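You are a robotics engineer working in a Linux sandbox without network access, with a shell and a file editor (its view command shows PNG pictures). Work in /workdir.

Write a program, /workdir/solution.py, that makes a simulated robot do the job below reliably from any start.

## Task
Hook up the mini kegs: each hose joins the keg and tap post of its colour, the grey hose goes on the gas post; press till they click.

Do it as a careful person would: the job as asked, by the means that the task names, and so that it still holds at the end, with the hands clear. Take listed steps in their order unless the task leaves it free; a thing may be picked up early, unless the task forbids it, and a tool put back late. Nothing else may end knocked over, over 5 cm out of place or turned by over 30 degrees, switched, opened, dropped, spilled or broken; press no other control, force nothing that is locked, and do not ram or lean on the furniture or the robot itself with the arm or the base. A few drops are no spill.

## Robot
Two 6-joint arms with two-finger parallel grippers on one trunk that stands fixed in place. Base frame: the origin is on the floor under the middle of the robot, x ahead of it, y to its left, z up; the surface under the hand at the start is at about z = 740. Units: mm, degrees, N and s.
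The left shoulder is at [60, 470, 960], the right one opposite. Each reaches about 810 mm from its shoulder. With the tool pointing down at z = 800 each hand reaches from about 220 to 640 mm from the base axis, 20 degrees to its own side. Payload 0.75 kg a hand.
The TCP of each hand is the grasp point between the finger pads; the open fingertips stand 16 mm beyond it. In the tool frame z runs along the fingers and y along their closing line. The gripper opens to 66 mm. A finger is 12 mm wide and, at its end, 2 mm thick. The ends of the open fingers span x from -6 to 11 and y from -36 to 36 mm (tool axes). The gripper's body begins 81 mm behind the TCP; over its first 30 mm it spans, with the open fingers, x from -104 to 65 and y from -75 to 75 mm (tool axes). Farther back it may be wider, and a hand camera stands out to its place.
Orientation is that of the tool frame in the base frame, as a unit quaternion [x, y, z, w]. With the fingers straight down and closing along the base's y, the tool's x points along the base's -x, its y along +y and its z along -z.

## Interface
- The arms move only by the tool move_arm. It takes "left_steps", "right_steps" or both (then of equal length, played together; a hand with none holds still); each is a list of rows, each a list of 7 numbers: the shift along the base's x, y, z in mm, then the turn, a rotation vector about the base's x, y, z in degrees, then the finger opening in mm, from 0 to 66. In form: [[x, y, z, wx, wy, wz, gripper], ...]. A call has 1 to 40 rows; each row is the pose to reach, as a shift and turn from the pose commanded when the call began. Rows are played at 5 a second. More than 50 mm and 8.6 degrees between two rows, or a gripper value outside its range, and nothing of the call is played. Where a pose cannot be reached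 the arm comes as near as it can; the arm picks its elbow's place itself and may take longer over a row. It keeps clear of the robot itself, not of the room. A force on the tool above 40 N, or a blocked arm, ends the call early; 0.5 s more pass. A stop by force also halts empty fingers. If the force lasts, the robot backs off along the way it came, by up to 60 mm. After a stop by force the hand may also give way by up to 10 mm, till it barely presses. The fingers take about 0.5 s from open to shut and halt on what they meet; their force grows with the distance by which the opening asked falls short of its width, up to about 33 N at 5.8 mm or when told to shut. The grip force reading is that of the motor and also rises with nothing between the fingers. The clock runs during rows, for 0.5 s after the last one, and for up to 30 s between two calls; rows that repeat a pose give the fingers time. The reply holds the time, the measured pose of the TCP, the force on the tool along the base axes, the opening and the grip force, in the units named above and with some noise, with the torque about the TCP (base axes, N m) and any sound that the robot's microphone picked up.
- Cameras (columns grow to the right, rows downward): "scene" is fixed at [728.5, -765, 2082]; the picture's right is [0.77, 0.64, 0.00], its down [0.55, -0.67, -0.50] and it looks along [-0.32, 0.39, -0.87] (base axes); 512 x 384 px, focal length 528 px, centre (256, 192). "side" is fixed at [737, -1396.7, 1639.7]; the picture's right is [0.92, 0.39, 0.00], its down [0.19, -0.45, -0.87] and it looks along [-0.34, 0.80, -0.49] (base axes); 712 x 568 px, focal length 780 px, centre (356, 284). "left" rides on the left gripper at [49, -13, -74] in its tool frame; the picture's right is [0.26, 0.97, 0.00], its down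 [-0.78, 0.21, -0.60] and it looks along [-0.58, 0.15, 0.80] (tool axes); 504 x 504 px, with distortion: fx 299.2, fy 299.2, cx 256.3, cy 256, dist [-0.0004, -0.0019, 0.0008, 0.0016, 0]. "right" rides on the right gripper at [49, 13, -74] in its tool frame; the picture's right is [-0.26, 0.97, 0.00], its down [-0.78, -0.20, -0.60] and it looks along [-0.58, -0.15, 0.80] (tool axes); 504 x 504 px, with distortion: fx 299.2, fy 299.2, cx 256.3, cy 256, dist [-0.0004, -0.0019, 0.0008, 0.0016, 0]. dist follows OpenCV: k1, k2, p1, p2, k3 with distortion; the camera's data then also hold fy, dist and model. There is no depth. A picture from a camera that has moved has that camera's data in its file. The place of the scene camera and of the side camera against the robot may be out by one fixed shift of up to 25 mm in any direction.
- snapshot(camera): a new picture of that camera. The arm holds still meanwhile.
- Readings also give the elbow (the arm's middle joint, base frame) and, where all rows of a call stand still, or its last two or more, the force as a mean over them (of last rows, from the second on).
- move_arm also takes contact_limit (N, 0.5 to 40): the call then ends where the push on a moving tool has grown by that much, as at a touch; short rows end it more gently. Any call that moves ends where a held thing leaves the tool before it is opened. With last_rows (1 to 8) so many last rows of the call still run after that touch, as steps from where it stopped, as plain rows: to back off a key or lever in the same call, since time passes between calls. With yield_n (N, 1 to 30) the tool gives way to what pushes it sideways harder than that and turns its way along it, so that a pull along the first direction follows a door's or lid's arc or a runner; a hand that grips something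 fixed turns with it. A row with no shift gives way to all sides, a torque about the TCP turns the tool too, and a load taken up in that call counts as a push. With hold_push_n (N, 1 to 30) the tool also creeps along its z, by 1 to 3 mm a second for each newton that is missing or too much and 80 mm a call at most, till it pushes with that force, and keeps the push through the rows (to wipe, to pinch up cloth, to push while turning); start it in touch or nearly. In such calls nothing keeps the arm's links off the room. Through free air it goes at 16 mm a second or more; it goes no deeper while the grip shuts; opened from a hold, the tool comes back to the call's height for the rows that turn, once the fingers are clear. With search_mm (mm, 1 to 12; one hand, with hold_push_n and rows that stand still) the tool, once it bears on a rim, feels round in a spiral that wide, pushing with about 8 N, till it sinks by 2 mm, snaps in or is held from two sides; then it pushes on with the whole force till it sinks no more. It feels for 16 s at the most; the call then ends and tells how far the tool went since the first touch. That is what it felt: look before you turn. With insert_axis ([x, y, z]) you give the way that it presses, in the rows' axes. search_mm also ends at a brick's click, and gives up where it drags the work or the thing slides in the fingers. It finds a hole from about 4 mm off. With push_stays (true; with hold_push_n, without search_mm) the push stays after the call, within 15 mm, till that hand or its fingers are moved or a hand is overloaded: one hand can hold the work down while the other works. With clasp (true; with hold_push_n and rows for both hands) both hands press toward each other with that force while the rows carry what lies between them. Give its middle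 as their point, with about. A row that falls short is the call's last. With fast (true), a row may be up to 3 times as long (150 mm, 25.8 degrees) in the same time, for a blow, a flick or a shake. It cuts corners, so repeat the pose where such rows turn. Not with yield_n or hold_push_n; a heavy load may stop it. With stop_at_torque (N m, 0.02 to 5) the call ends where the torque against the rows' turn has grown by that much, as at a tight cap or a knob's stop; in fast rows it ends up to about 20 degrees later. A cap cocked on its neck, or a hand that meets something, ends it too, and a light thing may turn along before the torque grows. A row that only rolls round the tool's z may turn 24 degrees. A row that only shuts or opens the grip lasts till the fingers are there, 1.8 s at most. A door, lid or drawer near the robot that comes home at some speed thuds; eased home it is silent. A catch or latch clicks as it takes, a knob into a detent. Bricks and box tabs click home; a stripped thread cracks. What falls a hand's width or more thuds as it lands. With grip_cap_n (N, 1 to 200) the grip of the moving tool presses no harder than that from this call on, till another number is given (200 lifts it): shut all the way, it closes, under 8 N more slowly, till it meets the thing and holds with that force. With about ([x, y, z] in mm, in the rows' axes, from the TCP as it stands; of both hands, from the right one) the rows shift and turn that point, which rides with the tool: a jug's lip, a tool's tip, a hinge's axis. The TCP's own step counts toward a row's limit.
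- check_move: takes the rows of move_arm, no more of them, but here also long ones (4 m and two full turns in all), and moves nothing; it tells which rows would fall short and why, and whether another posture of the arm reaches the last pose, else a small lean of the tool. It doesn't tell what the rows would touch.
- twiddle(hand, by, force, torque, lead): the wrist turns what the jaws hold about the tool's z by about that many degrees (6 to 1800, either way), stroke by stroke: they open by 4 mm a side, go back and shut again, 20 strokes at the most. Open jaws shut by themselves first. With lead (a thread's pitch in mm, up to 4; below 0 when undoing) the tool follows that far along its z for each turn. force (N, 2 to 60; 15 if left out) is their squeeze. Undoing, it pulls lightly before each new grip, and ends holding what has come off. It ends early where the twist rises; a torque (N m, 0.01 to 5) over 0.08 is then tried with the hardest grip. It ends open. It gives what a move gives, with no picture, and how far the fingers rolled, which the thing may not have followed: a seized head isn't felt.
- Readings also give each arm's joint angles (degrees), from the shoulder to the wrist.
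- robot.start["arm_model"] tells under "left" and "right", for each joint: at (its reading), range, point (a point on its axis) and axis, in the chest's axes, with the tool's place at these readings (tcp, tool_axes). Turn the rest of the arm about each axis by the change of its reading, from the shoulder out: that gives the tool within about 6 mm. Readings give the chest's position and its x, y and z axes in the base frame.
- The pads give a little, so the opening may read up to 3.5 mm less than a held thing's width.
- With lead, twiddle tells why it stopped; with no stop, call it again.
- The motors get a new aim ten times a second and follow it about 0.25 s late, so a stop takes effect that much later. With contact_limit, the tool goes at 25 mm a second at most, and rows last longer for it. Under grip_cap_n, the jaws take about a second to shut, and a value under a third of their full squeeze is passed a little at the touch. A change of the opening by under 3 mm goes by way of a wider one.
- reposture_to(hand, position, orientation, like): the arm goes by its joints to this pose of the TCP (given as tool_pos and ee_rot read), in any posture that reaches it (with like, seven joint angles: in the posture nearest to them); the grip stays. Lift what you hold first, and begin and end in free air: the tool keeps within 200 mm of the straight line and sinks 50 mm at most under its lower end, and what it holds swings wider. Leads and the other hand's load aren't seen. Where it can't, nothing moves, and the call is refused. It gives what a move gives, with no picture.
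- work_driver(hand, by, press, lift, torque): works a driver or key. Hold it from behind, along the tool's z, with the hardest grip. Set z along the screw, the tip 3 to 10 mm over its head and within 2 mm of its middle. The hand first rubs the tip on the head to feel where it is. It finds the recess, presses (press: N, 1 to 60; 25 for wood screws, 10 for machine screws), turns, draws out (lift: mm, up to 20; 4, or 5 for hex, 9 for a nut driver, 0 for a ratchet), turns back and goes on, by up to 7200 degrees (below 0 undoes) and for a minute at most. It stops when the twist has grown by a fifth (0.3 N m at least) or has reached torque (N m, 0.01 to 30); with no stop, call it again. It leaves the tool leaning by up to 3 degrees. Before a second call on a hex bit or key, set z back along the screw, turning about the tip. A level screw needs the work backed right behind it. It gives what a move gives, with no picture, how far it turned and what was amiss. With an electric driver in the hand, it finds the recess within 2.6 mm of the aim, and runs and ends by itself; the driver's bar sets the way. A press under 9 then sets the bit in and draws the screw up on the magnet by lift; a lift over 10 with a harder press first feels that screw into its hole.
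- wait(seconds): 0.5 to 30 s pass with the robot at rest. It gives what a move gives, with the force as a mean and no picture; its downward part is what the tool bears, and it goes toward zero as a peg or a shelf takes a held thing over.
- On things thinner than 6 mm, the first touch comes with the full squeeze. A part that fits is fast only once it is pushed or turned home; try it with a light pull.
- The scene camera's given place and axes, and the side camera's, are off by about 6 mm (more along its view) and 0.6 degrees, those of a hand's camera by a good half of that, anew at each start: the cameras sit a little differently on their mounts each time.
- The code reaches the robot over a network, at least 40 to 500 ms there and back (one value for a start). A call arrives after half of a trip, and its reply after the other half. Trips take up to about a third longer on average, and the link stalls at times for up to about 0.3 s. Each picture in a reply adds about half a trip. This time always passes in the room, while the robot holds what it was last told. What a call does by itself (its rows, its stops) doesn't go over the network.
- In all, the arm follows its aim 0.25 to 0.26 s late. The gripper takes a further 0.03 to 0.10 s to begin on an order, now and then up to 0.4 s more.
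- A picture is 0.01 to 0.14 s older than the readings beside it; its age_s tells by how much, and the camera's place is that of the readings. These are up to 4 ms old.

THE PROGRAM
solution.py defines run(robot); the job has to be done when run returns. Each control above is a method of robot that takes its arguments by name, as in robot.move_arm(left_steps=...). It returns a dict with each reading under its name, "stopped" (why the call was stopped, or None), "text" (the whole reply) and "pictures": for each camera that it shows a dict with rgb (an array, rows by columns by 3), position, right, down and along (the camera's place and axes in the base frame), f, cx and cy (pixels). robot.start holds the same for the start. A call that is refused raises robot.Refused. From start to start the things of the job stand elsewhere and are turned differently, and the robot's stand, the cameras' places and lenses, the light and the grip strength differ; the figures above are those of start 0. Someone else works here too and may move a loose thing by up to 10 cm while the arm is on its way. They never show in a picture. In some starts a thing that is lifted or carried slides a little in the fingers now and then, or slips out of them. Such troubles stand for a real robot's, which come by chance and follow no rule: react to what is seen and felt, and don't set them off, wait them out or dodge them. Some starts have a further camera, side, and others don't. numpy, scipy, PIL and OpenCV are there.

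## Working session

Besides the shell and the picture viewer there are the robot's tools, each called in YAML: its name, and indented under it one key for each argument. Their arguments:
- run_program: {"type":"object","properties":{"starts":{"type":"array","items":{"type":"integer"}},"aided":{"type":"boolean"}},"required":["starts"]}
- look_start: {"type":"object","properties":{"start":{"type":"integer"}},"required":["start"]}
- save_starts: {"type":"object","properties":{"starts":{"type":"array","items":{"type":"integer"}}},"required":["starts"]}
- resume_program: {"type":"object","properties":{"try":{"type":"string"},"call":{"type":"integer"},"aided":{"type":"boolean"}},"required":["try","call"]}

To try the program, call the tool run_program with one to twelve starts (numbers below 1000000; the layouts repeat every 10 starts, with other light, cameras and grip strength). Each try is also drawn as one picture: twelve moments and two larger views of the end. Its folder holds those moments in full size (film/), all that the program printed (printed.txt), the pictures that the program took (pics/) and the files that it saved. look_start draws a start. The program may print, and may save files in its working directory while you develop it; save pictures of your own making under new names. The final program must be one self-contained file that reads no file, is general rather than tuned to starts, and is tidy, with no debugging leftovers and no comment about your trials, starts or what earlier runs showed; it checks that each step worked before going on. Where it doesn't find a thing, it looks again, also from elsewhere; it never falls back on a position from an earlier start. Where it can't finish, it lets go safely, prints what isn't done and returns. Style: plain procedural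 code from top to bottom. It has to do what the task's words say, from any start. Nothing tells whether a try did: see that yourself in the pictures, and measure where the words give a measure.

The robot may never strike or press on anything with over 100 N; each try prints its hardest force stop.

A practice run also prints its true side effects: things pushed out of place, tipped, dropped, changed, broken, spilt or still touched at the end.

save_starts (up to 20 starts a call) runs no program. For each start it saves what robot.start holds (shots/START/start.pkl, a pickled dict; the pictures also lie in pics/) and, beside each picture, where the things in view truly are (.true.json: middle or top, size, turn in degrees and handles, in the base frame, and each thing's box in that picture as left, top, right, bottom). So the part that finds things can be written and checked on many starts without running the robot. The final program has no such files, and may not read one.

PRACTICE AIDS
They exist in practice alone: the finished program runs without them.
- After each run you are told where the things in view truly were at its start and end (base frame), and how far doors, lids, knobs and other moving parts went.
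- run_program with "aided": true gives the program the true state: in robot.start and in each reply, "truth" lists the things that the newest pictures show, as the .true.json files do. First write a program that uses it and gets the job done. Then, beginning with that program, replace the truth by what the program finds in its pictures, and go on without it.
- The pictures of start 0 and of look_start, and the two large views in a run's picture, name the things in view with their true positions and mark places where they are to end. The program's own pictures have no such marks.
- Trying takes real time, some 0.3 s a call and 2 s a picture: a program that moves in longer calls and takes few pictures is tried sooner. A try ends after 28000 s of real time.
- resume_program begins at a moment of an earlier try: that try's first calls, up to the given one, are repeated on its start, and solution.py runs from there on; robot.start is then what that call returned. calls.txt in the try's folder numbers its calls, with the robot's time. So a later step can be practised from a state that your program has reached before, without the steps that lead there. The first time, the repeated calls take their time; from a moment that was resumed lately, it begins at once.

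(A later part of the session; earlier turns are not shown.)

```bash
cd /workdir; cat src/p0_head.py src/p1_arm.py src/p2_calib.py
```

```text
"""Hook up the mini kegs: press each hose's plugs onto the posts of its colour.

Units are mm, degrees and N. A pose is a pair (position, rotation matrix) in the base frame.
"Read" poses are what the motors report; "true" poses are corrected by the calibration.
"""
import cv2
import numpy as np
from scipy.spatial.transform import Rotation

HANDS = ('left', 'right')
UP = np.array([0.0, 0.0, 1.0])
TABLE = 740.0


# ---------------------------------------------------------------- geometry

def unit(v):
    return v / np.linalg.norm(v, axis=-1, keepdims=True)


def wrap(angle):
    return (angle + 180.0) % 360.0 - 180.0


def ramp(value, low, high):
    return np.clip((value - low) / (high - low), 0, 1)


def heading(v):
    return np.degrees(np.arctan2(v[1], v[0]))


def towards(angle):
    return np.array([np.cos(np.radians(angle)), np.sin(np.radians(angle)), 0.0])


def angle_between(a, b):
    return np.degrees(np.arccos(np.clip(unit(a) @ unit(b), -1, 1)))


def rot_z(angle):
    c, s = np.cos(np.radians(angle)), np.sin(np.radians(angle))
    return np.array([[c, -s, 0], [s, c, 0], [0, 0, 1]])


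def rot_y(angle):
    c, s = np.cos(np.radians(angle)), np.sin(np.radians(angle))
    return np.array([[c, 0, s], [0, 1, 0], [-s, 0, c]])


def turn(vector):
    return cv2.Rodrigues(np.radians(np.asarray(vector, float)))[0]


def turn_vector(matrix):
    return Rotation.from_matrix(matrix).as_rotvec(degrees=True)


def leaning(azimuth, lean):
    """Tool axes with the fingers pointing down and, by `lean`, towards `azimuth`."""
    return rot_z(azimuth) @ rot_y(180.0 - lean)


# ---------------------------------------------------------------- the arms

JOINTS = [0, 1, 3, 4, 5, 6]
# How far each joint's command runs ahead before friction lets the joint follow.
SLACK = np.array([0.12, 0.7, 0.22, 0.2, 0.15, 0.1])
STIFFNESS = np.array([5.0, 5.0, 5.5, 1.5, 1.5, 1.5])  # N m per degree


def make_arm(start, hand):
    """Link lengths, camera mount and running state of one arm."""
    model = start['arm_model'][hand]
    points, joints = np.array(model['point']), np.array(model['at'])[JOINTS]
    sign = np.sign(model['axis'][0][2])
    upper = points[3] - points[1]
    arm = dict(hand=hand, sign=sign, shoulder=points[1] + start['chest position'],
               upper=np.linalg.norm(upper), fore=np.linalg.norm(points[5] - points[3]),
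               tool=np.linalg.norm(model['tcp'] - points[5]),
               crank=np.degrees(np.arctan2(upper @ towards(sign * joints[0]), upper[2])) - joints[1],
               limits=np.array(model['range'])[JOINTS], error=np.zeros(12), slack=np.zeros(6), grip=66.0, clicked=False)
    take_readings(arm, start)
    arm['command'] = arm['read']
    picture, axes = start['pictures'][hand], np.array(model['tool_axes']).T
    arm['mount'] = (axes.T @ (picture['position'] - arm['read'][0]), square(axes.T @ picture_axes(picture)))
    return arm


def square(matrix):
    u, _, v = np.linalg.svd(matrix)
    return u @ v


def picture_axes(picture):
    return square(np.array([picture['right'], picture['down'], picture['along']]).T)


def take_readings(arm, reply):
    hand = arm['hand']
    arm['read'] = (np.array(reply[hand + '_tool_pos'], float), Rotation.from_quat(reply[hand + '_ee_rot']).as_matrix())
    arm['joints'] = np.array(reply[hand + '_joint angles'])[JOINTS]
    arm['force'] = np.array(reply[hand + '_contact_force'], float)
    arm['opening'] = reply[hand + '_opening']


def forward(arm, q):
    """Tool pose at the joint angles q."""
    sign = arm['sign']
    base = rot_z(sign * q[0])
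    fore = base @ rot_y(q[1] + q[2])
    axes = fore @ rot_z(sign * q[3]) @ rot_y(q[4]) @ rot_z(sign * q[5])
    elbow = arm['shoulder'] + arm['upper'] * (base @ rot_y(q[1] + arm['crank']))[:, 2]
    return elbow + arm['fore'] * fore[:, 2] + arm['tool'] * axes[:, 2], axes


def inverse(arm, pose):
    """Joint angles for a tool pose, with the elbow up and the wrist bent down; None where the arm is too short."""
    sign, upper, fore = arm['sign'], arm['upper'], arm['fore']
    wrist = pose[0] - arm['tool'] * pose[1][:, 2] - arm['shoulder']
    span = np.linalg.norm(wrist)
    if not 100 < span < upper + fore - 1:
        return None
    elbow = np.degrees(np.arccos((span ** 2 - upper ** 2 - fore ** 2) / (2 * upper * fore)))
    rise = np.degrees(np.arctan2(np.hypot(*wrist[:2]), wrist[2])
                      - np.arccos((span ** 2 + upper ** 2 - fore ** 2) / (2 * span * upper)))
    rest = (rot_z(heading(wrist)) @ rot_y(rise + elbow)).T @ pose[1]
    roll, pitch = heading(rest[:, 2]), np.degrees(np.arccos(np.clip(rest[2, 2], -1, 1)))
    spin = heading([-rest[2, 0], rest[2, 1]])
    return np.array([sign * heading(wrist), rise - arm['crank'], elbow + arm['crank'], sign * roll, pitch, sign * spin])


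def corrected(arm, pose, q, error=None):
    """The true tool pose that belongs to a read pose taken at about the joint angles q."""
    error = arm['error'] if error is None else error
    (p0, r0), (p1, r1) = forward(arm, q), forward(arm, q + error[:6])
    change = r1 @ r0.T
    return p1 + change @ (pose[0] - p0), change @ pose[1]


def tool_pose(arm):
    return corrected(arm, arm['read'], arm['joints'])


def joints_for(arm, pose):
    """Joint readings that bring the tool truly to a pose, or None if it is not well within reach."""
    q = inverse(arm, pose)
    if q is None:
        return None
    q = q - arm['error'][:6]
    inside = np.all(q > arm['limits'][:, 0] + 4) and np.all(q < arm['limits'][:, 1] - 4)
    return q if inside and q[2] > arm['crank'] + 16 and q[4] > 14 else None


def rows_through(arm, poses, grip):
    here = arm['command']
    return [[*map(float, p - here[0]), *map(float, turn_vector(r @ here[1].T)), float(grip)] for p, r in poses]


def play(robot, arms, paths):
    """Send the hands named in `paths` through their read poses, one row each; returns the last reply."""
    count = max(len(path) for path in paths.values())
    paths = {hand: path + path[-1:] * (count - len(path)) for hand, path in paths.items()}
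    for first in range(0, count, 40):
        parts = {hand: path[first:first + 40] for hand, path in paths.items()}
        steps = {hand + '_steps': rows_through(arms[hand], part, arms[hand]['grip']) for hand, part in parts.items()}
        reply = robot.move_arm(**steps)
        if 'out of reach' in reply['text']:
            reply = dict(reply, stopped='out of reach')
        for arm in arms.values():
            take_readings(arm, reply)
        for hand, part in parts.items():
            arm = arms[hand]
            last = [q for pose in [arm['command'], *part][-5:] if (q := inverse(arm, pose)) is not None]
            for change in np.diff(last, axis=0) if last else ():
                arm['slack'] = np.clip(arm['slack'] + change, -SLACK, SLACK)
            arm['command'] = arm['read'] if reply['stopped'] else part[-1]
            arm['clicked'] |= any(sound in str(reply.get('heard')) for sound in ('snap', 'click'))
        if reply['stopped']:
            break
    return reply


def straight(first, last, step=30.0):
    """Poses along a straight line, without the first."""
    shift, change = last[0] - first[0], turn_vector(last[1] @ first[1].T)
    count = int(max(1, np.ceil(np.linalg.norm(shift) / step), np.ceil(np.linalg.norm(change) / 8.2)))
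    return [(first[0] + shift * k / count, turn(change * k / count) @ first[1]) for k in range(1, count + 1)]


def by_joints(arm, goals, step=35.0):
    """Read poses that take the arm through the joint angles in `goals`, each joint at an even pace."""
    first = inverse(arm, arm['command'])
    first = arm['joints'] if first is None else first
    path = [arm['command']]
    for begin, goal in zip([first, *goals], goals):
        knots = path[-1:] + [forward(arm, q) for q in np.linspace(begin, goal, 61)[1:]]
        cost = np.cumsum([max(np.linalg.norm(b[0] - a[0]) / step, np.linalg.norm(turn_vector(b[1] @ a[1].T)) / 6.5)
                          for a, b in zip(knots, knots[1:])])
        count = int(np.ceil(cost[-1] + 1e-6))
        for k in range(1, count + 1):
            path += straight(path[-1], knots[1 + min(59, np.searchsorted(cost, cost[-1] * k / count))], 45.0)
        path += path[-1:]
    return path[1:]


def steer(robot, arms, arm, goal, step=10.0):
    """One move to a true pose near by, which allows for the arm's sag and for the slack in its joints."""
    wanted, now, aim = (inverse(arm, pose) for pose in (goal, arm['read'], arm['command']))
    if wanted is None:
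        return None
    wanted = wanted - arm['error'][:6]
    now, aim = (arm['joints'] if q is None else q for q in (now, aim))
    change = wanted - now
    take_up = (np.sign(change) * SLACK - arm['slack']) * ramp(np.abs(change), 0.03, 0.15)
    return play(robot, arms, {arm['hand']: straight(arm['command'], forward(arm, aim + change + take_up), step)})


def deflection(arm, point, force):
    """How far beyond their places the joints must be commanded to exert a force at a point of the tool."""
    place, axes = forward(arm, arm['joints'])
    local = axes.T @ (point - tool_pose(arm)[0])
    moved = [forward(arm, arm['joints'] + change) for change in np.eye(6) * np.degrees(1e-4)]
    levers = np.array([p + r @ local - place - axes @ local for p, r in moved]) * 10
    return levers @ force / STIFFNESS

# ---------------------------------------------------------------- pictures and calibration

# Survey poses of the left hand (x, y, z, azimuth, lean); the right hand's are their mirror image.
SURVEY = [(330, 20, 1000, 0, 0), (320, 130, 950, -25, -10), (300, 280, 950, 5, -15), (330, 430, 990, 20, -10),
          (430, 440, 1000, -75, 0), (450, 320, 1015, -5, 35), (400, 250, 1000, 65, 10), (460, 270, 1015, -50, 25),
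          (450, 190, 1015, 20, 8), (440, 100, 1015, -35, 15)]


def look(robot, arm):
    """An undistorted picture from a hand's camera, with the read tool pose at which it was taken."""
    picture = robot.snapshot(camera=arm['hand'])['pictures'][arm['hand']]
    lens = np.array([[picture['f'], 0, picture['cx']], [0, picture.get('fy', picture['f']), picture['cy']], [0, 0, 1]])
    rgb = cv2.undistort(np.ascontiguousarray(picture['rgb']), lens, np.array(picture.get('dist', [0.0] * 5)))
    axes = picture_axes(picture) @ arm['mount'][1].T
    view = dict(hand=arm['hand'], rgb=rgb, focal=np.diag(lens)[:2], centre=lens[:2, 2], joints=arm['joints'],
                read=(picture['position'] - axes @ arm['mount'][0], axes), opening=arm['opening'])
    place_view(arm, view)
    return view


def camera_pose(arm, view, error):
    """True tool pose and true camera pose of a view, for given joint offsets and mount errors."""
    place, axes = corrected(arm, view['read'], view['joints'], error)
    return (place, axes), (place + axes @ (arm['mount'][0] + error[9:]), axes @ turn(error[6:9]) @ arm['mount'][1])


def place_view(arm, view):
    view['tool'], view['camera'] = camera_pose(arm, view, arm['error'])


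def project(view, points, camera=None):
    """Pixels of points; what is behind the camera lands far outside the picture."""
    place, axes = camera or view['camera']
    local = (points - place) @ axes
    return np.where(local[..., 2:] > 5, local[..., :2] / np.maximum(local[..., 2:], 5), -9) * view['focal'] + view['centre']


def rays(view, pixels, camera=None):
    flat = (pixels - view['centre']) / view['focal']
    return np.concatenate([flat, np.ones_like(flat[..., :1])], -1) @ (camera or view['camera'])[1].T


def on_level(view, pixels, height, camera=None):
    """Where the lines of sight through pixels meet a level plane."""
    place, along = (camera or view['camera'])[0], rays(view, pixels, camera)
    return place + along * (height - place[2]) / np.minimum(along[..., 2:], -1e-3)


def sample(image, pixels):
    """Interpolated values of an image at an array of pixels; zero outside."""
    flat = pixels.reshape(-1, 2).astype(np.float32)
    padded = np.concatenate([flat, np.zeros((-len(flat) % 1024, 2), np.float32)]).reshape(-1, 1024, 2)
    values = cv2.remap(image, padded, None, cv2.INTER_LINEAR)
    return values.reshape(-1, *image.shape[2:])[:len(flat)].reshape(*pixels.shape[:-1], *image.shape[2:])


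def level_grid(x_range, y_range, height, step):
    x, y = np.meshgrid(np.arange(*x_range, step), np.arange(*y_range, step), indexing='ij')
    return np.stack([x, y, np.full(x.shape, height)], -1).astype(np.float32)


def grain_features(view):
    """Features of the table's grain, found in the picture as it would look from straight above."""
    y = view['camera'][0][1]
    pixels = project(view, level_grid((220, 720), (y - 330, y + 330), TABLE, 1.0)).astype(np.float32)
    top = np.log(cv2.GaussianBlur(sample(view['rgb'], pixels), (0, 0), 0.8).astype(np.float32) + 4)
    light, tint = top.mean(2), top[..., :2] - top[..., 1:]
    lit = light > np.percentile(light, 95) - 0.8
    mask = lit & (np.linalg.norm(tint - np.median(tint[lit], axis=0), axis=2) < 0.22)
    mask = cv2.erode(cv2.morphologyEx(mask.astype(np.uint8), cv2.MORPH_CLOSE, np.ones((3, 3))), np.ones((9, 9)))
    smooth = cv2.GaussianBlur(light * mask, (0, 0), 7) / (cv2.GaussianBlur(mask.astype(np.float32), (0, 0), 7) + 1e-4)
    grain = np.clip(128 + 1500 * cv2.GaussianBlur((light - smooth) * mask, (0, 0), 0.7), 0, 255).astype(np.uint8)
    keys, codes = cv2.SIFT_create(1500, contrastThreshold=0.02).detectAndCompute(grain, cv2.erode(mask, np.ones((7, 7))))
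    if len(keys) < 20:
        return None
    found = sample(pixels, np.array([key.pt for key in keys])).astype(float)
    return found, on_level(view, found, TABLE)[:, :2], codes


def match_grain(first, second):
    """Pixels in two views that show the same spots of the table."""
    if first is None or second is None:
        return None
    gaps = 2 * 512.0 ** 2 - 2 * first[2] @ second[2].T
    gaps[np.abs(first[1][:, None, 1] - second[1][None, :, 1]) > 130] = 1e9
    best = np.argpartition(gaps, 1, axis=1)[:, :2]
    near = np.take_along_axis(gaps, best, 1)
    a = np.flatnonzero((near[:, 0] < 0.64 * near[:, 1]) & (near[:, 0] <= gaps.min(0)[best[:, 0]]))
    b = best[a, 0]
    if len(a) < 12:
        return None
    plane, agree = cv2.findHomography(first[1][a], second[1][b], cv2.RANSAC, 1.5)
    if plane is None or agree.sum() < 12:
        return None
    keep = np.flatnonzero(agree)
    stretch = np.linalg.lstsq(np.c_[first[1][a[keep]], np.ones(len(keep))], second[1][b[keep]], rcond=None)[0][:2]
    if np.abs(stretch - np.eye(2)).max() > 0.45:
        return None
    keep = keep[::1 + len(keep) // 50]
    return first[0][a[keep]], second[0][b[keep]]


def robust_fit(residuals, guess, spread, scales, begin=None, step=1e-2):
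    """Gauss-Newton fit of values that lie within about `spread` of `guess`, with outliers beyond `scales` muted."""
    values = (guess if begin is None else begin).copy()
    for scale in scales:
        base = residuals(values)
        slope = np.array([residuals(values + step * e) - base for e in np.eye(len(values))]).T / step
        weighted = slope.T / (1 + (base / scale) ** 2)
        values -= np.linalg.solve(weighted @ slope + np.diag(spread ** -2.0),
                                  weighted @ base + (values - guess) / spread ** 2)
    return values


def finger_corners(side, opening, length):
    """Corners of a finger's end in the tool frame: [tip, back][far inner, near inner, near outer, far outer]."""
    corners = np.array([[(-1.7 - 0.349 * back, 0.1 + 0.094 * back, 16 - back), (8.2 + 0.199 * back, 0.1 + 0.094 * back, 16 - back),
                         (8.2 + 0.199 * back, 1.85 + 0.444 * back, 16 - back), (-1.7 - 0.349 * back, 1.85 + 0.444 * back, 16 - back)]
                        for back in (0, length)])
    return (corners + [0, opening / 2, 0]) * [1, side, 1]


def finger_lines(arm, view, error):
    """The six straight edges of the fingers' outline in the picture: a point, the run and the normal of each."""
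    corners = np.array([finger_corners(side, view['opening'], 30) for side in (-1, 1)])
    ends = project(view, corners[:, [[0, 1], [0, 0], [0, 1]], [[2, 2], [0, 1], [0, 0]]].reshape(6, 2, 3),
                   (arm['mount'][0] + error[9:], turn(error[6:9]) @ arm['mount'][1]))
    run = ends[:, 1:] - ends[:, :1]
    return ends[:, :1], run, unit(run[..., ::-1] * [1, -1])


def fit_mount(arm, views):
    """Errors of the camera's mount, from the dark fingers that stand at the same place in all views."""
    picture = np.percentile([view['rgb'].max(2) for view in views], 70, axis=0).astype(np.float32)
    error, spread = np.zeros(12), np.array([1] * 6 + [0.4] * 3 + [5] * 3)
    for reach in (30, 20, 8, 4):
        first, run, normal = finger_lines(arm, views[0], error)
        points, steps = first + run * np.linspace(0.3, 0.8, 8)[:, None], np.arange(-reach, reach + 0.1, 0.5)
        profile = sample(picture, points[:, :, None] + normal[:, :, None] * steps[:, None])
        slope = np.abs(profile[..., 4:] - profile[..., :-4])
        weight = np.maximum(slope - 0.6 * slope.max(-1, keepdims=True), 1e-6)
        edges = points + normal * (weight @ steps[2:-2] / weight.sum(-1))[..., None]

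        def residuals(trial):
            first, _, normal = finger_lines(arm, views[0], trial)
            return 3 * np.sum((edges - first) * normal, -1).ravel()

        error = robust_fit(residuals, np.zeros(12), spread, [3 * reach, reach, reach / 2], error)
    return error if np.median(np.abs(residuals(error))) < 1.5 else None


def calibrate(arms, views):
    """Fit both arms' joint offsets and camera mounts so that all views agree on the table's grain."""
    features = [grain_features(view) for view in views]
    pairs = [(a, b, match_grain(features[a], features[b])) for a in range(len(views)) for b in range(a)]
    pairs = [pair for pair in pairs if pair[2] is not None]
    if any(sum(views[a]['hand'] == views[b]['hand'] == hand for a, b, _ in pairs) < 8 for hand in HANDS):
        return False

    def residuals(values):
        errors = dict(zip(HANDS, values.reshape(2, 12)))
        cameras = [camera_pose(arms[view['hand']], view, errors[view['hand']])[1] for view in views]
        return np.concatenate([project(views[b], on_level(views[a], seen[0], TABLE, cameras[a]), cameras[b]) - seen[1]
                               for a, b, seen in pairs]).ravel()

    mounts = [fit_mount(arms[hand], [view for view in views if view['hand'] == hand]) for hand in HANDS]
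    if any(mount is None for mount in mounts):
        return False
    spread = np.tile([0.7, 0.5, 0.5, 3, 3, 3, 0.02, 0.02, 0.02, 0.05, 0.05, 0.05], 2)
    values = robust_fit(residuals, np.concatenate(mounts), spread, [100, 40, 15, 6, 3, 1.5, 1, 1])
    for hand, error in zip(HANDS, values.reshape(2, 12)):
        arms[hand]['error'] = error
    for view in views:
        place_view(arms[view['hand']], view)
    return np.median(np.abs(residuals(values))) < 1.0


def mirrored(arm, x, y, z, azimuth, lean):
    side = np.sign(arm['shoulder'][1])
    return np.array([x, side * y, z], float), leaning(side * azimuth, lean)


def survey(robot, arms):
    """Pictures of the whole table by both hands, which keep out of step so as to stay apart."""
    views = []
    for k in range(len(SURVEY)):
        spots = dict(left=SURVEY[k], right=SURVEY[(k + 4) % len(SURVEY)])
        play(robot, arms, {hand: by_joints(arm, [joints_for(arm, mirrored(arm, *spots[hand]))]) for hand, arm in arms.items()})
        views += [look(robot, arm) for arm in arms.values()]
    return views
```

```bash
cd /workdir; cat src/p3_find.py src/p4_plugs.py
```

```text
# ---------------------------------------------------------------- finding posts and plugs

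COLOURS = ('red', 'yellow', 'blue', 'grey')
# Parts as (foot, top, radius) along the axis: a plug from its mouth, a post from the top of its ring.
COLLAR, BODY, CAP = (0.0, 13.0, 14.2), (13.0, 42.5, 11.5), (42.5, 45.0, 9.0)
RING, NIPPLE = (-4.0, 0.0, 13.0), (0.0, 20.0, 6.6)
BARB_HEIGHT = 32.0
PAD = np.array([3.0, 0.0, 10.0])  # where the fingers bear best, in the tool frame


def colour_maps(view):
    """How well each pixel fits each of the COLOURS, and whether it is clear of the fingers."""
    if 'maps' not in view:
        rgb = cv2.GaussianBlur(view['rgb'].astype(np.float32), (0, 0), 0.6)
        hue, saturation, value = cv2.split(cv2.cvtColor(rgb / 255, cv2.COLOR_RGB2HSV))
        lit = ramp(value, 0.1, 0.2)
        red = ramp(np.abs(wrap(hue - 355)), 24, 14) * ramp(saturation, 0.2, 0.38) * lit
        blue = ramp(np.abs(hue - 219), 26, 15) * ramp(saturation, 0.15, 0.32) * lit
        warm, golden = cv2.split(-np.diff(np.log(rgb + 4), axis=2))
        wood = (np.abs(warm - 0.25) < 0.12) & (np.abs(golden - 0.42) < 0.18)
        tint = golden - 1.6 * warm
        tint -= np.median(np.append(tint[wood], 0))
        yellow = ramp(tint, 0.1, 0.26) * ramp(golden, 0.42, 0.6) * ramp(warm, -0.15, -0.05) * lit
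        grey = ramp(saturation, 0.3, 0.16) * ramp(value, 0.26, 0.38) * (1 - blue) * (1 - red)
        clear = np.ones(hue.shape, np.uint8)
        for side in (-1, 1):
            corners = project(view, finger_corners(side, view['opening'], 70).reshape(8, 3) @ view['tool'][1].T + view['tool'][0])
            cv2.fillConvexPoly(clear, cv2.convexHull(corners.astype(np.int32)), 0)
        clear = cv2.erode(clear, np.ones((7, 7)), borderValue=0)
        view['maps'] = np.array([red, yellow, blue, grey], np.float32) * clear
        view['clear'] = clear.astype(np.float32)
    return view['maps'], view['clear']


def disc(width):
    return cv2.getStructuringElement(cv2.MORPH_ELLIPSE, (width, width))


def annulus(inner, outer, step):
    reach = np.arange(-int(outer / step) - 1, int(outer / step) + 2) * step
    radius = np.hypot(*np.meshgrid(reach, reach))
    shape = ramp(outer - radius, -step / 2, step / 2) * ramp(radius - inner, -step / 2, step / 2)
    return (shape / shape.sum()).astype(np.float32)


def level_colours(views, grid):
    """Mean colour fit at the points of a level grid, over the views that look down on them."""
    total, weights = 0.0, 0.15
    for view in views:
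        maps, clear = colour_maps(view)
        pixels, sight = project(view, grid), view['camera'][0] - grid
        distance = np.linalg.norm(sight, axis=-1)
        weight = (ramp(sight[..., 2] / distance, 0.35, 0.8) * np.minimum(1, 280 / distance) ** 2).astype(np.float32)
        total = total + sample(cv2.merge(list(maps)), pixels) * weight[..., None]
        weights = weights + sample(clear, pixels) * weight
    return total / weights[..., None]


def round_spots(layers, inner, outer, step):
    """How much each place looks like a filled ring of these radii with nothing of its colour around it."""
    return (cv2.filter2D(layers, -1, annulus(inner, outer, step))
            - cv2.filter2D(layers, -1, annulus(outer + 2.5, outer + 7, step)))


def across(axis):
    x, y, z = axis
    first = unit(np.array([y, -x, 0] if abs(z) < 0.7 else [0, z, -y]))
    return first, np.array([[0, -z, y], [z, 0, -x], [-y, x, 0]]) @ first


def rims(place, axis, part, margin=0.0):
    """Points on both end circles of a cylindrical part."""
    first, second = across(axis)
    angles = np.linspace(0, 2 * np.pi, 60, endpoint=False)[:, None]
    circle = (part[2] + margin) * (np.cos(angles) * first + np.sin(angles) * second)
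    return np.concatenate([place + axis * part[0] + circle, place + axis * part[1] + circle])


def outline_edges(view, colour, place, axis, part, hiders, reach):
    """Outward normals of a coloured part's outline, and how far along each the picture has its edge."""
    angles = np.linspace(0, 2 * np.pi, 48, endpoint=False)
    normals = np.stack([np.cos(angles), np.sin(angles)], 1)
    corners = project(view, rims(place, axis, part))
    points = corners[np.argmax(normals @ corners.T, 1)]
    steps = np.arange(-reach - 3, reach + 3.1, 0.5)
    lines = points[:, None] + normals[:, None] * steps[:, None]
    maps, clear = colour_maps(view)
    usable = sample(clear, lines)[:, [len(steps) // 2 - 6, len(steps) // 2 + 6]].min(1) > 0.99
    for hider in hiders:
        hull = cv2.convexHull(project(view, hider).astype(np.float32))
        usable &= np.array([cv2.pointPolygonTest(hull, tuple(map(float, p)), False) < 0 for p in points])
    sideways = normals[:, None, ::-1] * [1, -1]
    profile = sum(sample(view['rgb'], lines + k * sideways).astype(float) for k in (-1, 0, 1)) / 3
    fit = sample(maps[COLOURS.index(colour)], lines)
    slope = np.linalg.norm(profile[:, 8:-4] - profile[:, 4:-8], axis=2)
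    drop = np.maximum(fit[:, 1:-11], fit[:, 3:-9]) * (1.15 - np.minimum(fit[:, 11:-1], fit[:, 9:-3]))
    peak = np.zeros(slope.shape, bool)
    peak[:, 1:-1] = (slope[:, 1:-1] >= slope[:, :-2]) & (slope[:, 1:-1] > slope[:, 2:])
    merit = peak * np.minimum(slope, 45) * drop * np.exp(-0.5 * (steps[6:-6] / reach) ** 2)
    best, row = np.clip(np.argmax(merit, 1), 1, slope.shape[1] - 2), np.arange(len(points))
    before, at, after = slope[row, best - 1], slope[row, best], slope[row, best + 1]
    offset = steps[6:-6][best] + 0.25 * (before - after) / np.minimum(before - 2 * at + after, -1e-6)
    found = usable & (merit[row, best] > 5)
    return normals[found], (np.sum(normals * points, 1) + offset)[found], usable.sum()


def fit_outlines(views, colour, place, axis, parts, hiders, spread, reach=4.0):
    """Move and tip a round thing till the outlines of its coloured parts lie on the pictures' edges.

    `spread` says how far it may be off (three shifts, two tilts), `hiders(view, place, axis, part)` gives the
    solids that may cover a part. Returns its place, its axis and the share of the visible outline that fits.
    """
    first, second = across(axis)
    values, edges = np.zeros(5), []

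    def moved(trial):
        tipped = unit(axis + np.radians(trial[3]) * first + np.radians(trial[4]) * second)
        return place + trial[:3] + 22 * (axis - tipped), tipped

    def residuals(trial):
        corners = {part: rims(*moved(trial), part) for part in parts}
        return np.concatenate([np.zeros(1)] + [(np.max(normals @ project(view, corners[part]).T, 1) - seen) / max(1, zoom / 2)
                                               for view, part, zoom, normals, seen, _ in edges])

    for width in (reach, reach / 2, 0.8, 0.5):
        now, edges = moved(values), []
        for view in views:
            zoom = view['focal'][0] / np.linalg.norm(now[0] - view['camera'][0])
            edges += [(view, part, zoom, *outline_edges(view, colour, *now, part, hiders(view, *now, part), round(1.5 + width * zoom)))
                      for part in parts]
        values = robust_fit(residuals, np.zeros(5), np.array(spread) / 3, [2 + 2 * width, 1 + width, 0.5 + width / 2], values)
    visible = sum(edge[-1] for edge in edges)
    return *moved(values), (np.sum(np.abs(residuals(values)) < 1.5) - 1) / max(visible, 20)


def seeing(views, point, farthest=420.0):
    """The views that show a point clear of the fingers, from near enough."""
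    return [view for view in views if np.linalg.norm(view['camera'][0] - point) < farthest
            and sample(colour_maps(view)[1], project(view, point[None]))[0] > 0.9]


def fit_post(views, colour, place, spread=(6, 6, 6), reach=4.0, covers=()):
    place, _, quality = fit_outlines(seeing(views, place), colour, place, UP, [RING],
                                     lambda view, p, a, part: [rims(p, a, NIPPLE, 1.0), *covers], (*spread, 1e-3, 1e-3), reach)
    return place, quality


def find_posts(views):
    """The top middle of each post's ring, by (kind, colour); the kegs' posts are the high ones."""
    heights = np.arange(TABLE + 58, TABLE + 200, 4.0)
    grids = np.array([level_grid((440, 660), (-560, 560), height, 2.5) for height in heights])
    spots = np.array([round_spots(level_colours(views, grid), 6, 13, 2.5) for grid in grids])
    posts = {}
    for kind, colours in (('keg', ('red', 'blue', 'yellow')), ('tap', ('red', 'blue', 'yellow', 'grey'))):
        zone = (grids[..., 2] > TABLE + 130) == (kind == 'keg')
        for colour in colours:
            if colour == 'yellow' and (kind, 'red') in posts and (kind, 'blue') in posts:
                offsets, row = grids - posts[kind, 'red'], unit(posts[kind, 'blue'] - posts[kind, 'red'])
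                zone &= (np.linalg.norm(np.cross(offsets, row), axis=-1) < 10) & (np.abs(offsets @ row) < 300)
            left = spots[..., COLOURS.index(colour)] * zone
            for _ in range(4):
                spot, likeness = grids[np.unravel_index(np.argmax(left), left.shape)].astype(float), left.max()
                place, quality = fit_post(views, colour, spot)
                if likeness > 0.1 and quality > 0.35:
                    posts[kind, colour] = place
                    break
                left[np.linalg.norm(grids - spot, axis=-1) < 20] = 0
    return posts


def part_pattern(part):
    """Where a coloured part of a plug, and the rim around it, show when seen from 0, 10 ... 180 degrees off its axis."""
    u, v = np.meshgrid(*[np.linspace(-1.6, 1.6, 65) * part[2]] * 2, indexing='ij')
    middle, patterns = (part[0] + part[1]) / 2, []
    for angle in np.radians(np.arange(0, 181, 10)):
        label = np.zeros(u.shape)
        for foot, top, radius in (COLLAR, BODY, CAP)[::1 if angle < np.pi / 2 else -1]:
            bulge = np.sqrt(np.maximum(radius ** 2 - v ** 2, 0)) * abs(np.cos(angle))
            label[(np.abs(v) < radius) & (u > (foot - middle) * np.sin(angle) - bulge)
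                  & (u < (top - middle) * np.sin(angle) + bulge)] = radius
        own = (label == part[2]).astype(np.float32)
        rim = cv2.dilate(own, disc(17)) * np.isin(label, (0, BODY[2]))
        patterns.append([cv2.resize(layer, (13, 13), interpolation=cv2.INTER_AREA).ravel() for layer in (own, rim)])
    return np.stack([u[2::5, 2::5].ravel(), v[2::5, 2::5].ravel()], 1).astype(np.float32), np.array(patterns)


PATTERNS = {part: part_pattern(part) for part in (COLLAR, CAP)}


def plug_scores(views, colour, places, axes):
    """How well plugs of a colour at these places and with these axes explain the pictures, up to 1."""
    total, weights = 0.0, 0.0
    for part, (spots, patterns) in PATTERNS.items():
        middles = places + axes * (part[0] + part[1]) / 2
        for view in views:
            sight = view['camera'][0] - middles
            distance = np.linalg.norm(sight, axis=1, keepdims=True)
            sideways = unit(np.cross(sight, axes) + 1e-6)
            steps = np.stack([np.cross(sideways, sight / distance), sideways], 1)
            centre = project(view, middles)[:, None].astype(np.float32)
            pixels = centre + spots @ (project(view, middles[:, None] + steps).astype(np.float32) - centre)
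            maps, clear = colour_maps(view)
            angle = np.degrees(np.arccos(np.clip(np.sum(sight / distance * axes, 1), -1, 1)))
            pattern = patterns[np.rint(angle / 10).astype(int)]
            fit = np.einsum('nkp,np->nk', pattern, sample(maps[COLOURS.index(colour)], pixels))
            seen = np.einsum('nkp,np->nk', pattern, sample(clear, pixels))
            weight = np.sqrt(seen[:, 0]) * part[2] * np.minimum(1.5, 280 / distance[:, 0])
            total = total + weight * (fit[:, 0] / (seen[:, 0] + 0.5) - fit[:, 1] / (seen[:, 1] + 0.5))
            weights = weights + weight
    return total / (weights + 15)


def hunt(score, places, axes, shift, tip):
    """The best of these plug poses, improved by random steps that begin with the size of `shift` and `tip`."""
    dice = np.random.default_rng(0)
    for size in (1.0, 0.7, 0.45, 0.25):
        best = np.argsort(-score(places, axes))[np.arange(96) % 6]
        steps = dice.normal(size=(2, 96, 3)) * size * (np.arange(96) >= 6)[:, None]
        middles = places[best] + 22 * axes[best] + steps[0] * shift
        axes = unit(axes[best] + steps[1] * np.radians(tip))
        places = middles - 22 * axes
    scores = score(places, axes)
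    return places[np.argmax(scores)], axes[np.argmax(scores)], scores.max()


def plug_hiders(view, place, axis, part):
    faces_cap = (view['camera'][0] - place - axis * part[1]) @ axis > 0
    return [rims(place, axis, BODY, 0.7)] if faces_cap == (part is COLLAR) else []


def fit_plug(views, colour, place, axis, spread, reach=3.0):
    return fit_outlines(views, colour, place, axis, [CAP, COLLAR], plug_hiders, spread, reach)


def underside(places, axes):
    """The height of the lowest point of plugs."""
    lean = np.linalg.norm(axes[..., :2], axis=-1)
    return places[..., 2] + np.minimum(-COLLAR[2] * lean, BODY[1] * axes[..., 2] - BODY[2] * lean)


def find_barb(views, colour, place, axis):
    """The direction of a plug's barb, a bright and streaky stem at which the hose begins, and how sure it is."""
    first, second = across(axis)
    angles = np.radians(np.arange(0, 360, 4.0))[:, None]
    ways = np.cos(angles) * first + np.sin(angles) * second
    stems = place + axis * BARB_HEIGHT + ways[:, None] * np.array([17, 21, 25, 29, 32, 38, 40])[:, None]
    offsets = np.array([-7, -3.6, -2.4, -1.2, 0, 1.2, 2.4, 3.6, 7])[:, None]
    total, weights = 0.0, 0.2
    for view in views:
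        sight = view['camera'][0] - stems[:, 0]
        pixels = project(view, stems[:, :, None] + unit(np.cross(sight, ways))[:, None, None] * offsets)
        maps, clear = colour_maps(view)
        light = np.log(sample(view['rgb'], pixels[:, :5]) + 10.0)
        white = light.min(3).mean(1)
        cues = [ramp(white[:, 2:7].max(1) - white[:, [0, 8]].max(1), 0, 0.8),
                ramp(np.abs(np.diff(light.mean((1, 3))[:, 1:8], 2)).mean(1), 0, 0.25),
                sample(maps[COLOURS.index(colour)], pixels[:, 5:, 3:6]).mean((1, 2)),
                sample(maps[:3].max(0), pixels[:, :5, 3:6]).mean((1, 2))]
        weight = sample(clear, pixels[..., 4, :]).min(1) * np.minimum(2, 280 / np.linalg.norm(sight, axis=1)) ** 2
        total, weights = total + weight * np.array(cues), weights + weight
    bright, streaky, hose, coloured = total / weights
    scores = (bright + 0.05) * (streaky + 0.05) * (hose + 0.5) * (1.1 - coloured)
    scores *= ramp(stems[:, 4, 2], TABLE - 6, TABLE) + 1e-3
    best = np.argmax(scores)
    return unit((np.maximum(scores - 0.6 * scores[best], 0) * (ways @ ways[best] > 0.9)) @ ways), scores[best]


def middle(plug):
    return plug['place'] + 22 * plug['axis']


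def gap(plug, other):
    return np.linalg.norm(middle(plug) - middle(other))


def plug_near(views, colour, spot, solids):
    """The plug that fits best near a patch of its colour, which may be its cap or its collar."""
    views = [view for view in seeing(views, spot, 480) if clearance(np.linspace(spot, view['camera'][0], 40), solids) > 0]
    views = sorted(views, key=lambda view: np.linalg.norm(view['camera'][0] - spot))[:4]
    if not views:
        return None
    axes = np.array([rot_z(azimuth) @ rot_y(tilt) @ UP for tilt in (3, 22, 45, 70, 92) for azimuth in range(0, 360, 20)] * 2)
    places = spot - axes * np.repeat([44, 6.5], len(axes) // 2)[:, None]
    places[:, 2] += np.maximum(TABLE - underside(places, axes), 0 if spot[2] > TABLE + 50 else -100)

    def score(places, axes):
        height = underside(places, axes) - TABLE
        return plug_scores(views, colour, places, axes) - 0.1 * ramp(height, 6, 25) - 0.4 * ramp(height, -2, -15)

    place, axis, likeness = hunt(score, places, axes, 4.0, 10.0)
    if likeness < 0.2:
        return None
    place, axis, quality = fit_plug(views, colour, place, axis, (5, 5, 5, 12, 12))
    barb, sure = find_barb(views, colour, place, axis)
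    merit = likeness * quality * (0.7 + 0.3 * ramp(sure, 0.03, 0.2)) * ramp(place[0], 200, 240)
    merit *= 0.6 if len(views) < 2 else 1.0
    return dict(colour=colour, place=place, axis=axis, barb=barb, views=views, merit=merit)


def find_plugs(views, wanted, solids, y_range=(-640, 640)):
    """The loose plugs in some views, at most as many of each colour as `wanted` says."""
    grids = np.array([level_grid((210, 660), y_range, TABLE + height, 2.5) for height in (16, 44)])
    spots = np.array([round_spots(level_colours(views, grid), -5, 9, 2.5) for grid in grids])
    plugs = []
    for colour, count in wanted.items():
        left, found, tries = spots[..., COLOURS.index(colour)], [], 0
        while left.max() > 0.08 and tries < count + 4 and sum(plug['merit'] > 0.35 for plug in found) < count:
            spot = grids[np.unravel_index(np.argmax(left), left.shape)].astype(float)
            left[np.linalg.norm(grids - spot, axis=-1) < 20] = 0
            if clearance(spot[None], solids) < 4:
                continue
            plug, tries = plug_near(views, colour, spot, solids), tries + 1
            if plug and plug['merit'] > 0.13 and clearance(middle(plug)[None], solids) > 4:
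                if all(plug['merit'] > other['merit'] or gap(plug, other) > 30 for other in found):
                    found = [other for other in found if gap(plug, other) > 30] + [plug]
                if plug['merit'] > 0.35:
                    left[np.linalg.norm(grids - middle(plug), axis=-1) < 36] = 0
        plugs += sorted(found, key=lambda plug: -plug['merit'])[:count]
    return plugs


def fit_in_hand(view, held):
    """Where a plug that may have slid or swung sits between the fingers, in the tool frame; None if not seen."""
    colour_maps(view)
    (place, axes), camera = view['tool'], view['camera']
    views = [dict(view, camera=(axes.T @ (camera[0] - place), axes.T @ camera[1]))]
    trials = [(rot_y(swing), slide) for swing in range(-120, 121, 10) for slide in range(-16, 17, 4)]
    places = np.array([PAD + swing @ (held['place'] + slide * held['axis'] - PAD) for swing, slide in trials])

    def score(places, axes):
        return plug_scores(views, held['colour'], places, axes) + 0.2 * ramp(axes @ held['axis'], 0, 1)

    place, axis, _ = hunt(score, places, np.array([swing @ held['axis'] for swing, _ in trials]),
                          np.array([2.5, 0.7, 2.5]), np.array([5, 2, 5]))
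    moved = fit_plug(views, held['colour'], place, axis, (5, 2, 5, 5, 8))
    stayed = fit_plug(views, held['colour'], held['place'], held['axis'], (1.5, 1, 1.5, 1.5, 2), 1.5)
    place, axis, quality = moved if moved[2] > stayed[2] + 0.2 else stayed
    barb = turn(np.degrees(np.cross(held['axis'], axis))) @ held['barb']
    return dict(held, place=place, axis=axis, barb=unit(barb - (barb @ axis) * axis), quality=quality) if quality > 0.4 else None


def hose_maps(view, plugs):
    """How well each pixel fits the middle of a hose of each colour, and whether it is clear of fingers and plugs."""
    maps, clear = colour_maps(view)
    maps, clear = cv2.merge(list(maps)), clear.copy()
    for plug in plugs:
        for part in (COLLAR, BODY, CAP) if project(view, plug['place']).min() > -100 else ():
            cv2.fillConvexPoly(clear, cv2.convexHull(project(view, rims(plug['place'], plug['axis'], part, 0.5)).astype(np.int32)), 0)
    wide = cv2.morphologyEx(cv2.morphologyEx(maps, cv2.MORPH_CLOSE, np.ones((3, 3))), cv2.MORPH_OPEN, disc(19))
    thin = cv2.dilate(maps * (1 - cv2.dilate(wide, disc(3))) * clear[..., None], disc(3))
    return np.minimum(1.15 * cv2.GaussianBlur(thin, (0, 0), 1.5), 1) * clear[..., None], clear


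def hose_scores(views, maps, points):
    """How well the views agree on a hose of each colour at some points; one view alone counts for less."""
    votes, voters = 0.0, 0.0
    for view, (fit, clear) in zip(views, maps):
        pixels = project(view, points.astype(np.float32), [part.astype(np.float32) for part in view['camera']])
        votes, voters = votes + sample(fit, pixels), voters + sample(clear, pixels)
    return (votes + 0.25 * np.maximum(2 - voters, 0)[..., None]) / np.maximum(voters, 2)[..., None]


def follow_hose(views, maps, plug, solids, length):
    """The points, 6 mm apart, along which a plug's hose most likely runs, as far as it shows."""
    paths = (plug['place'] + BARB_HEIGHT * plug['axis'] + 34 * plug['barb'])[None, None]
    dice, ways, totals = np.random.default_rng(0), plug['barb'][None], np.zeros((1, 1))
    for count in range(int(length / 6)):
        parents, limber = np.arange(1500) % len(paths), 1.0 if count > 5 else 3.0
        tips = paths[parents, -1] + 6 * unit(ways[parents] + limber * dice.normal(size=(1500, 3)) * dice.uniform(0.03, 0.5, (1500, 1)))
        tips[:, 2] = np.maximum(tips[:, 2], TABLE + 3)
        steps = unit(tips - paths[parents, -1])
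        gain = hose_scores(views, maps, tips)[:, COLOURS.index(plug['colour'])] ** 2 - (clearances(tips, solids) < 0)
        gain -= 0.3 + 3 * (1 - np.sum(steps * ways[parents], 1)) / limber ** 2
        gain -= np.any(np.linalg.norm(paths[parents, :-2] - tips[:, None], axis=2) < 5, axis=1)
        order = np.argsort(-totals[parents, -1] - gain)
        best = order[np.sort(np.unique(np.rint(np.c_[tips / 2.5, steps * 2.5][order]), axis=0, return_index=True)[1])[:300]]
        paths = np.concatenate([paths[parents[best]], tips[best, None]], 1)
        ways, totals = steps[best], np.c_[totals[parents[best]], totals[parents[best], -1] + gain[best]]
        if totals[0, -1] < totals[0].max() - 4:
            break
    return paths[0, :np.argmax(totals[0]) + 1]
```

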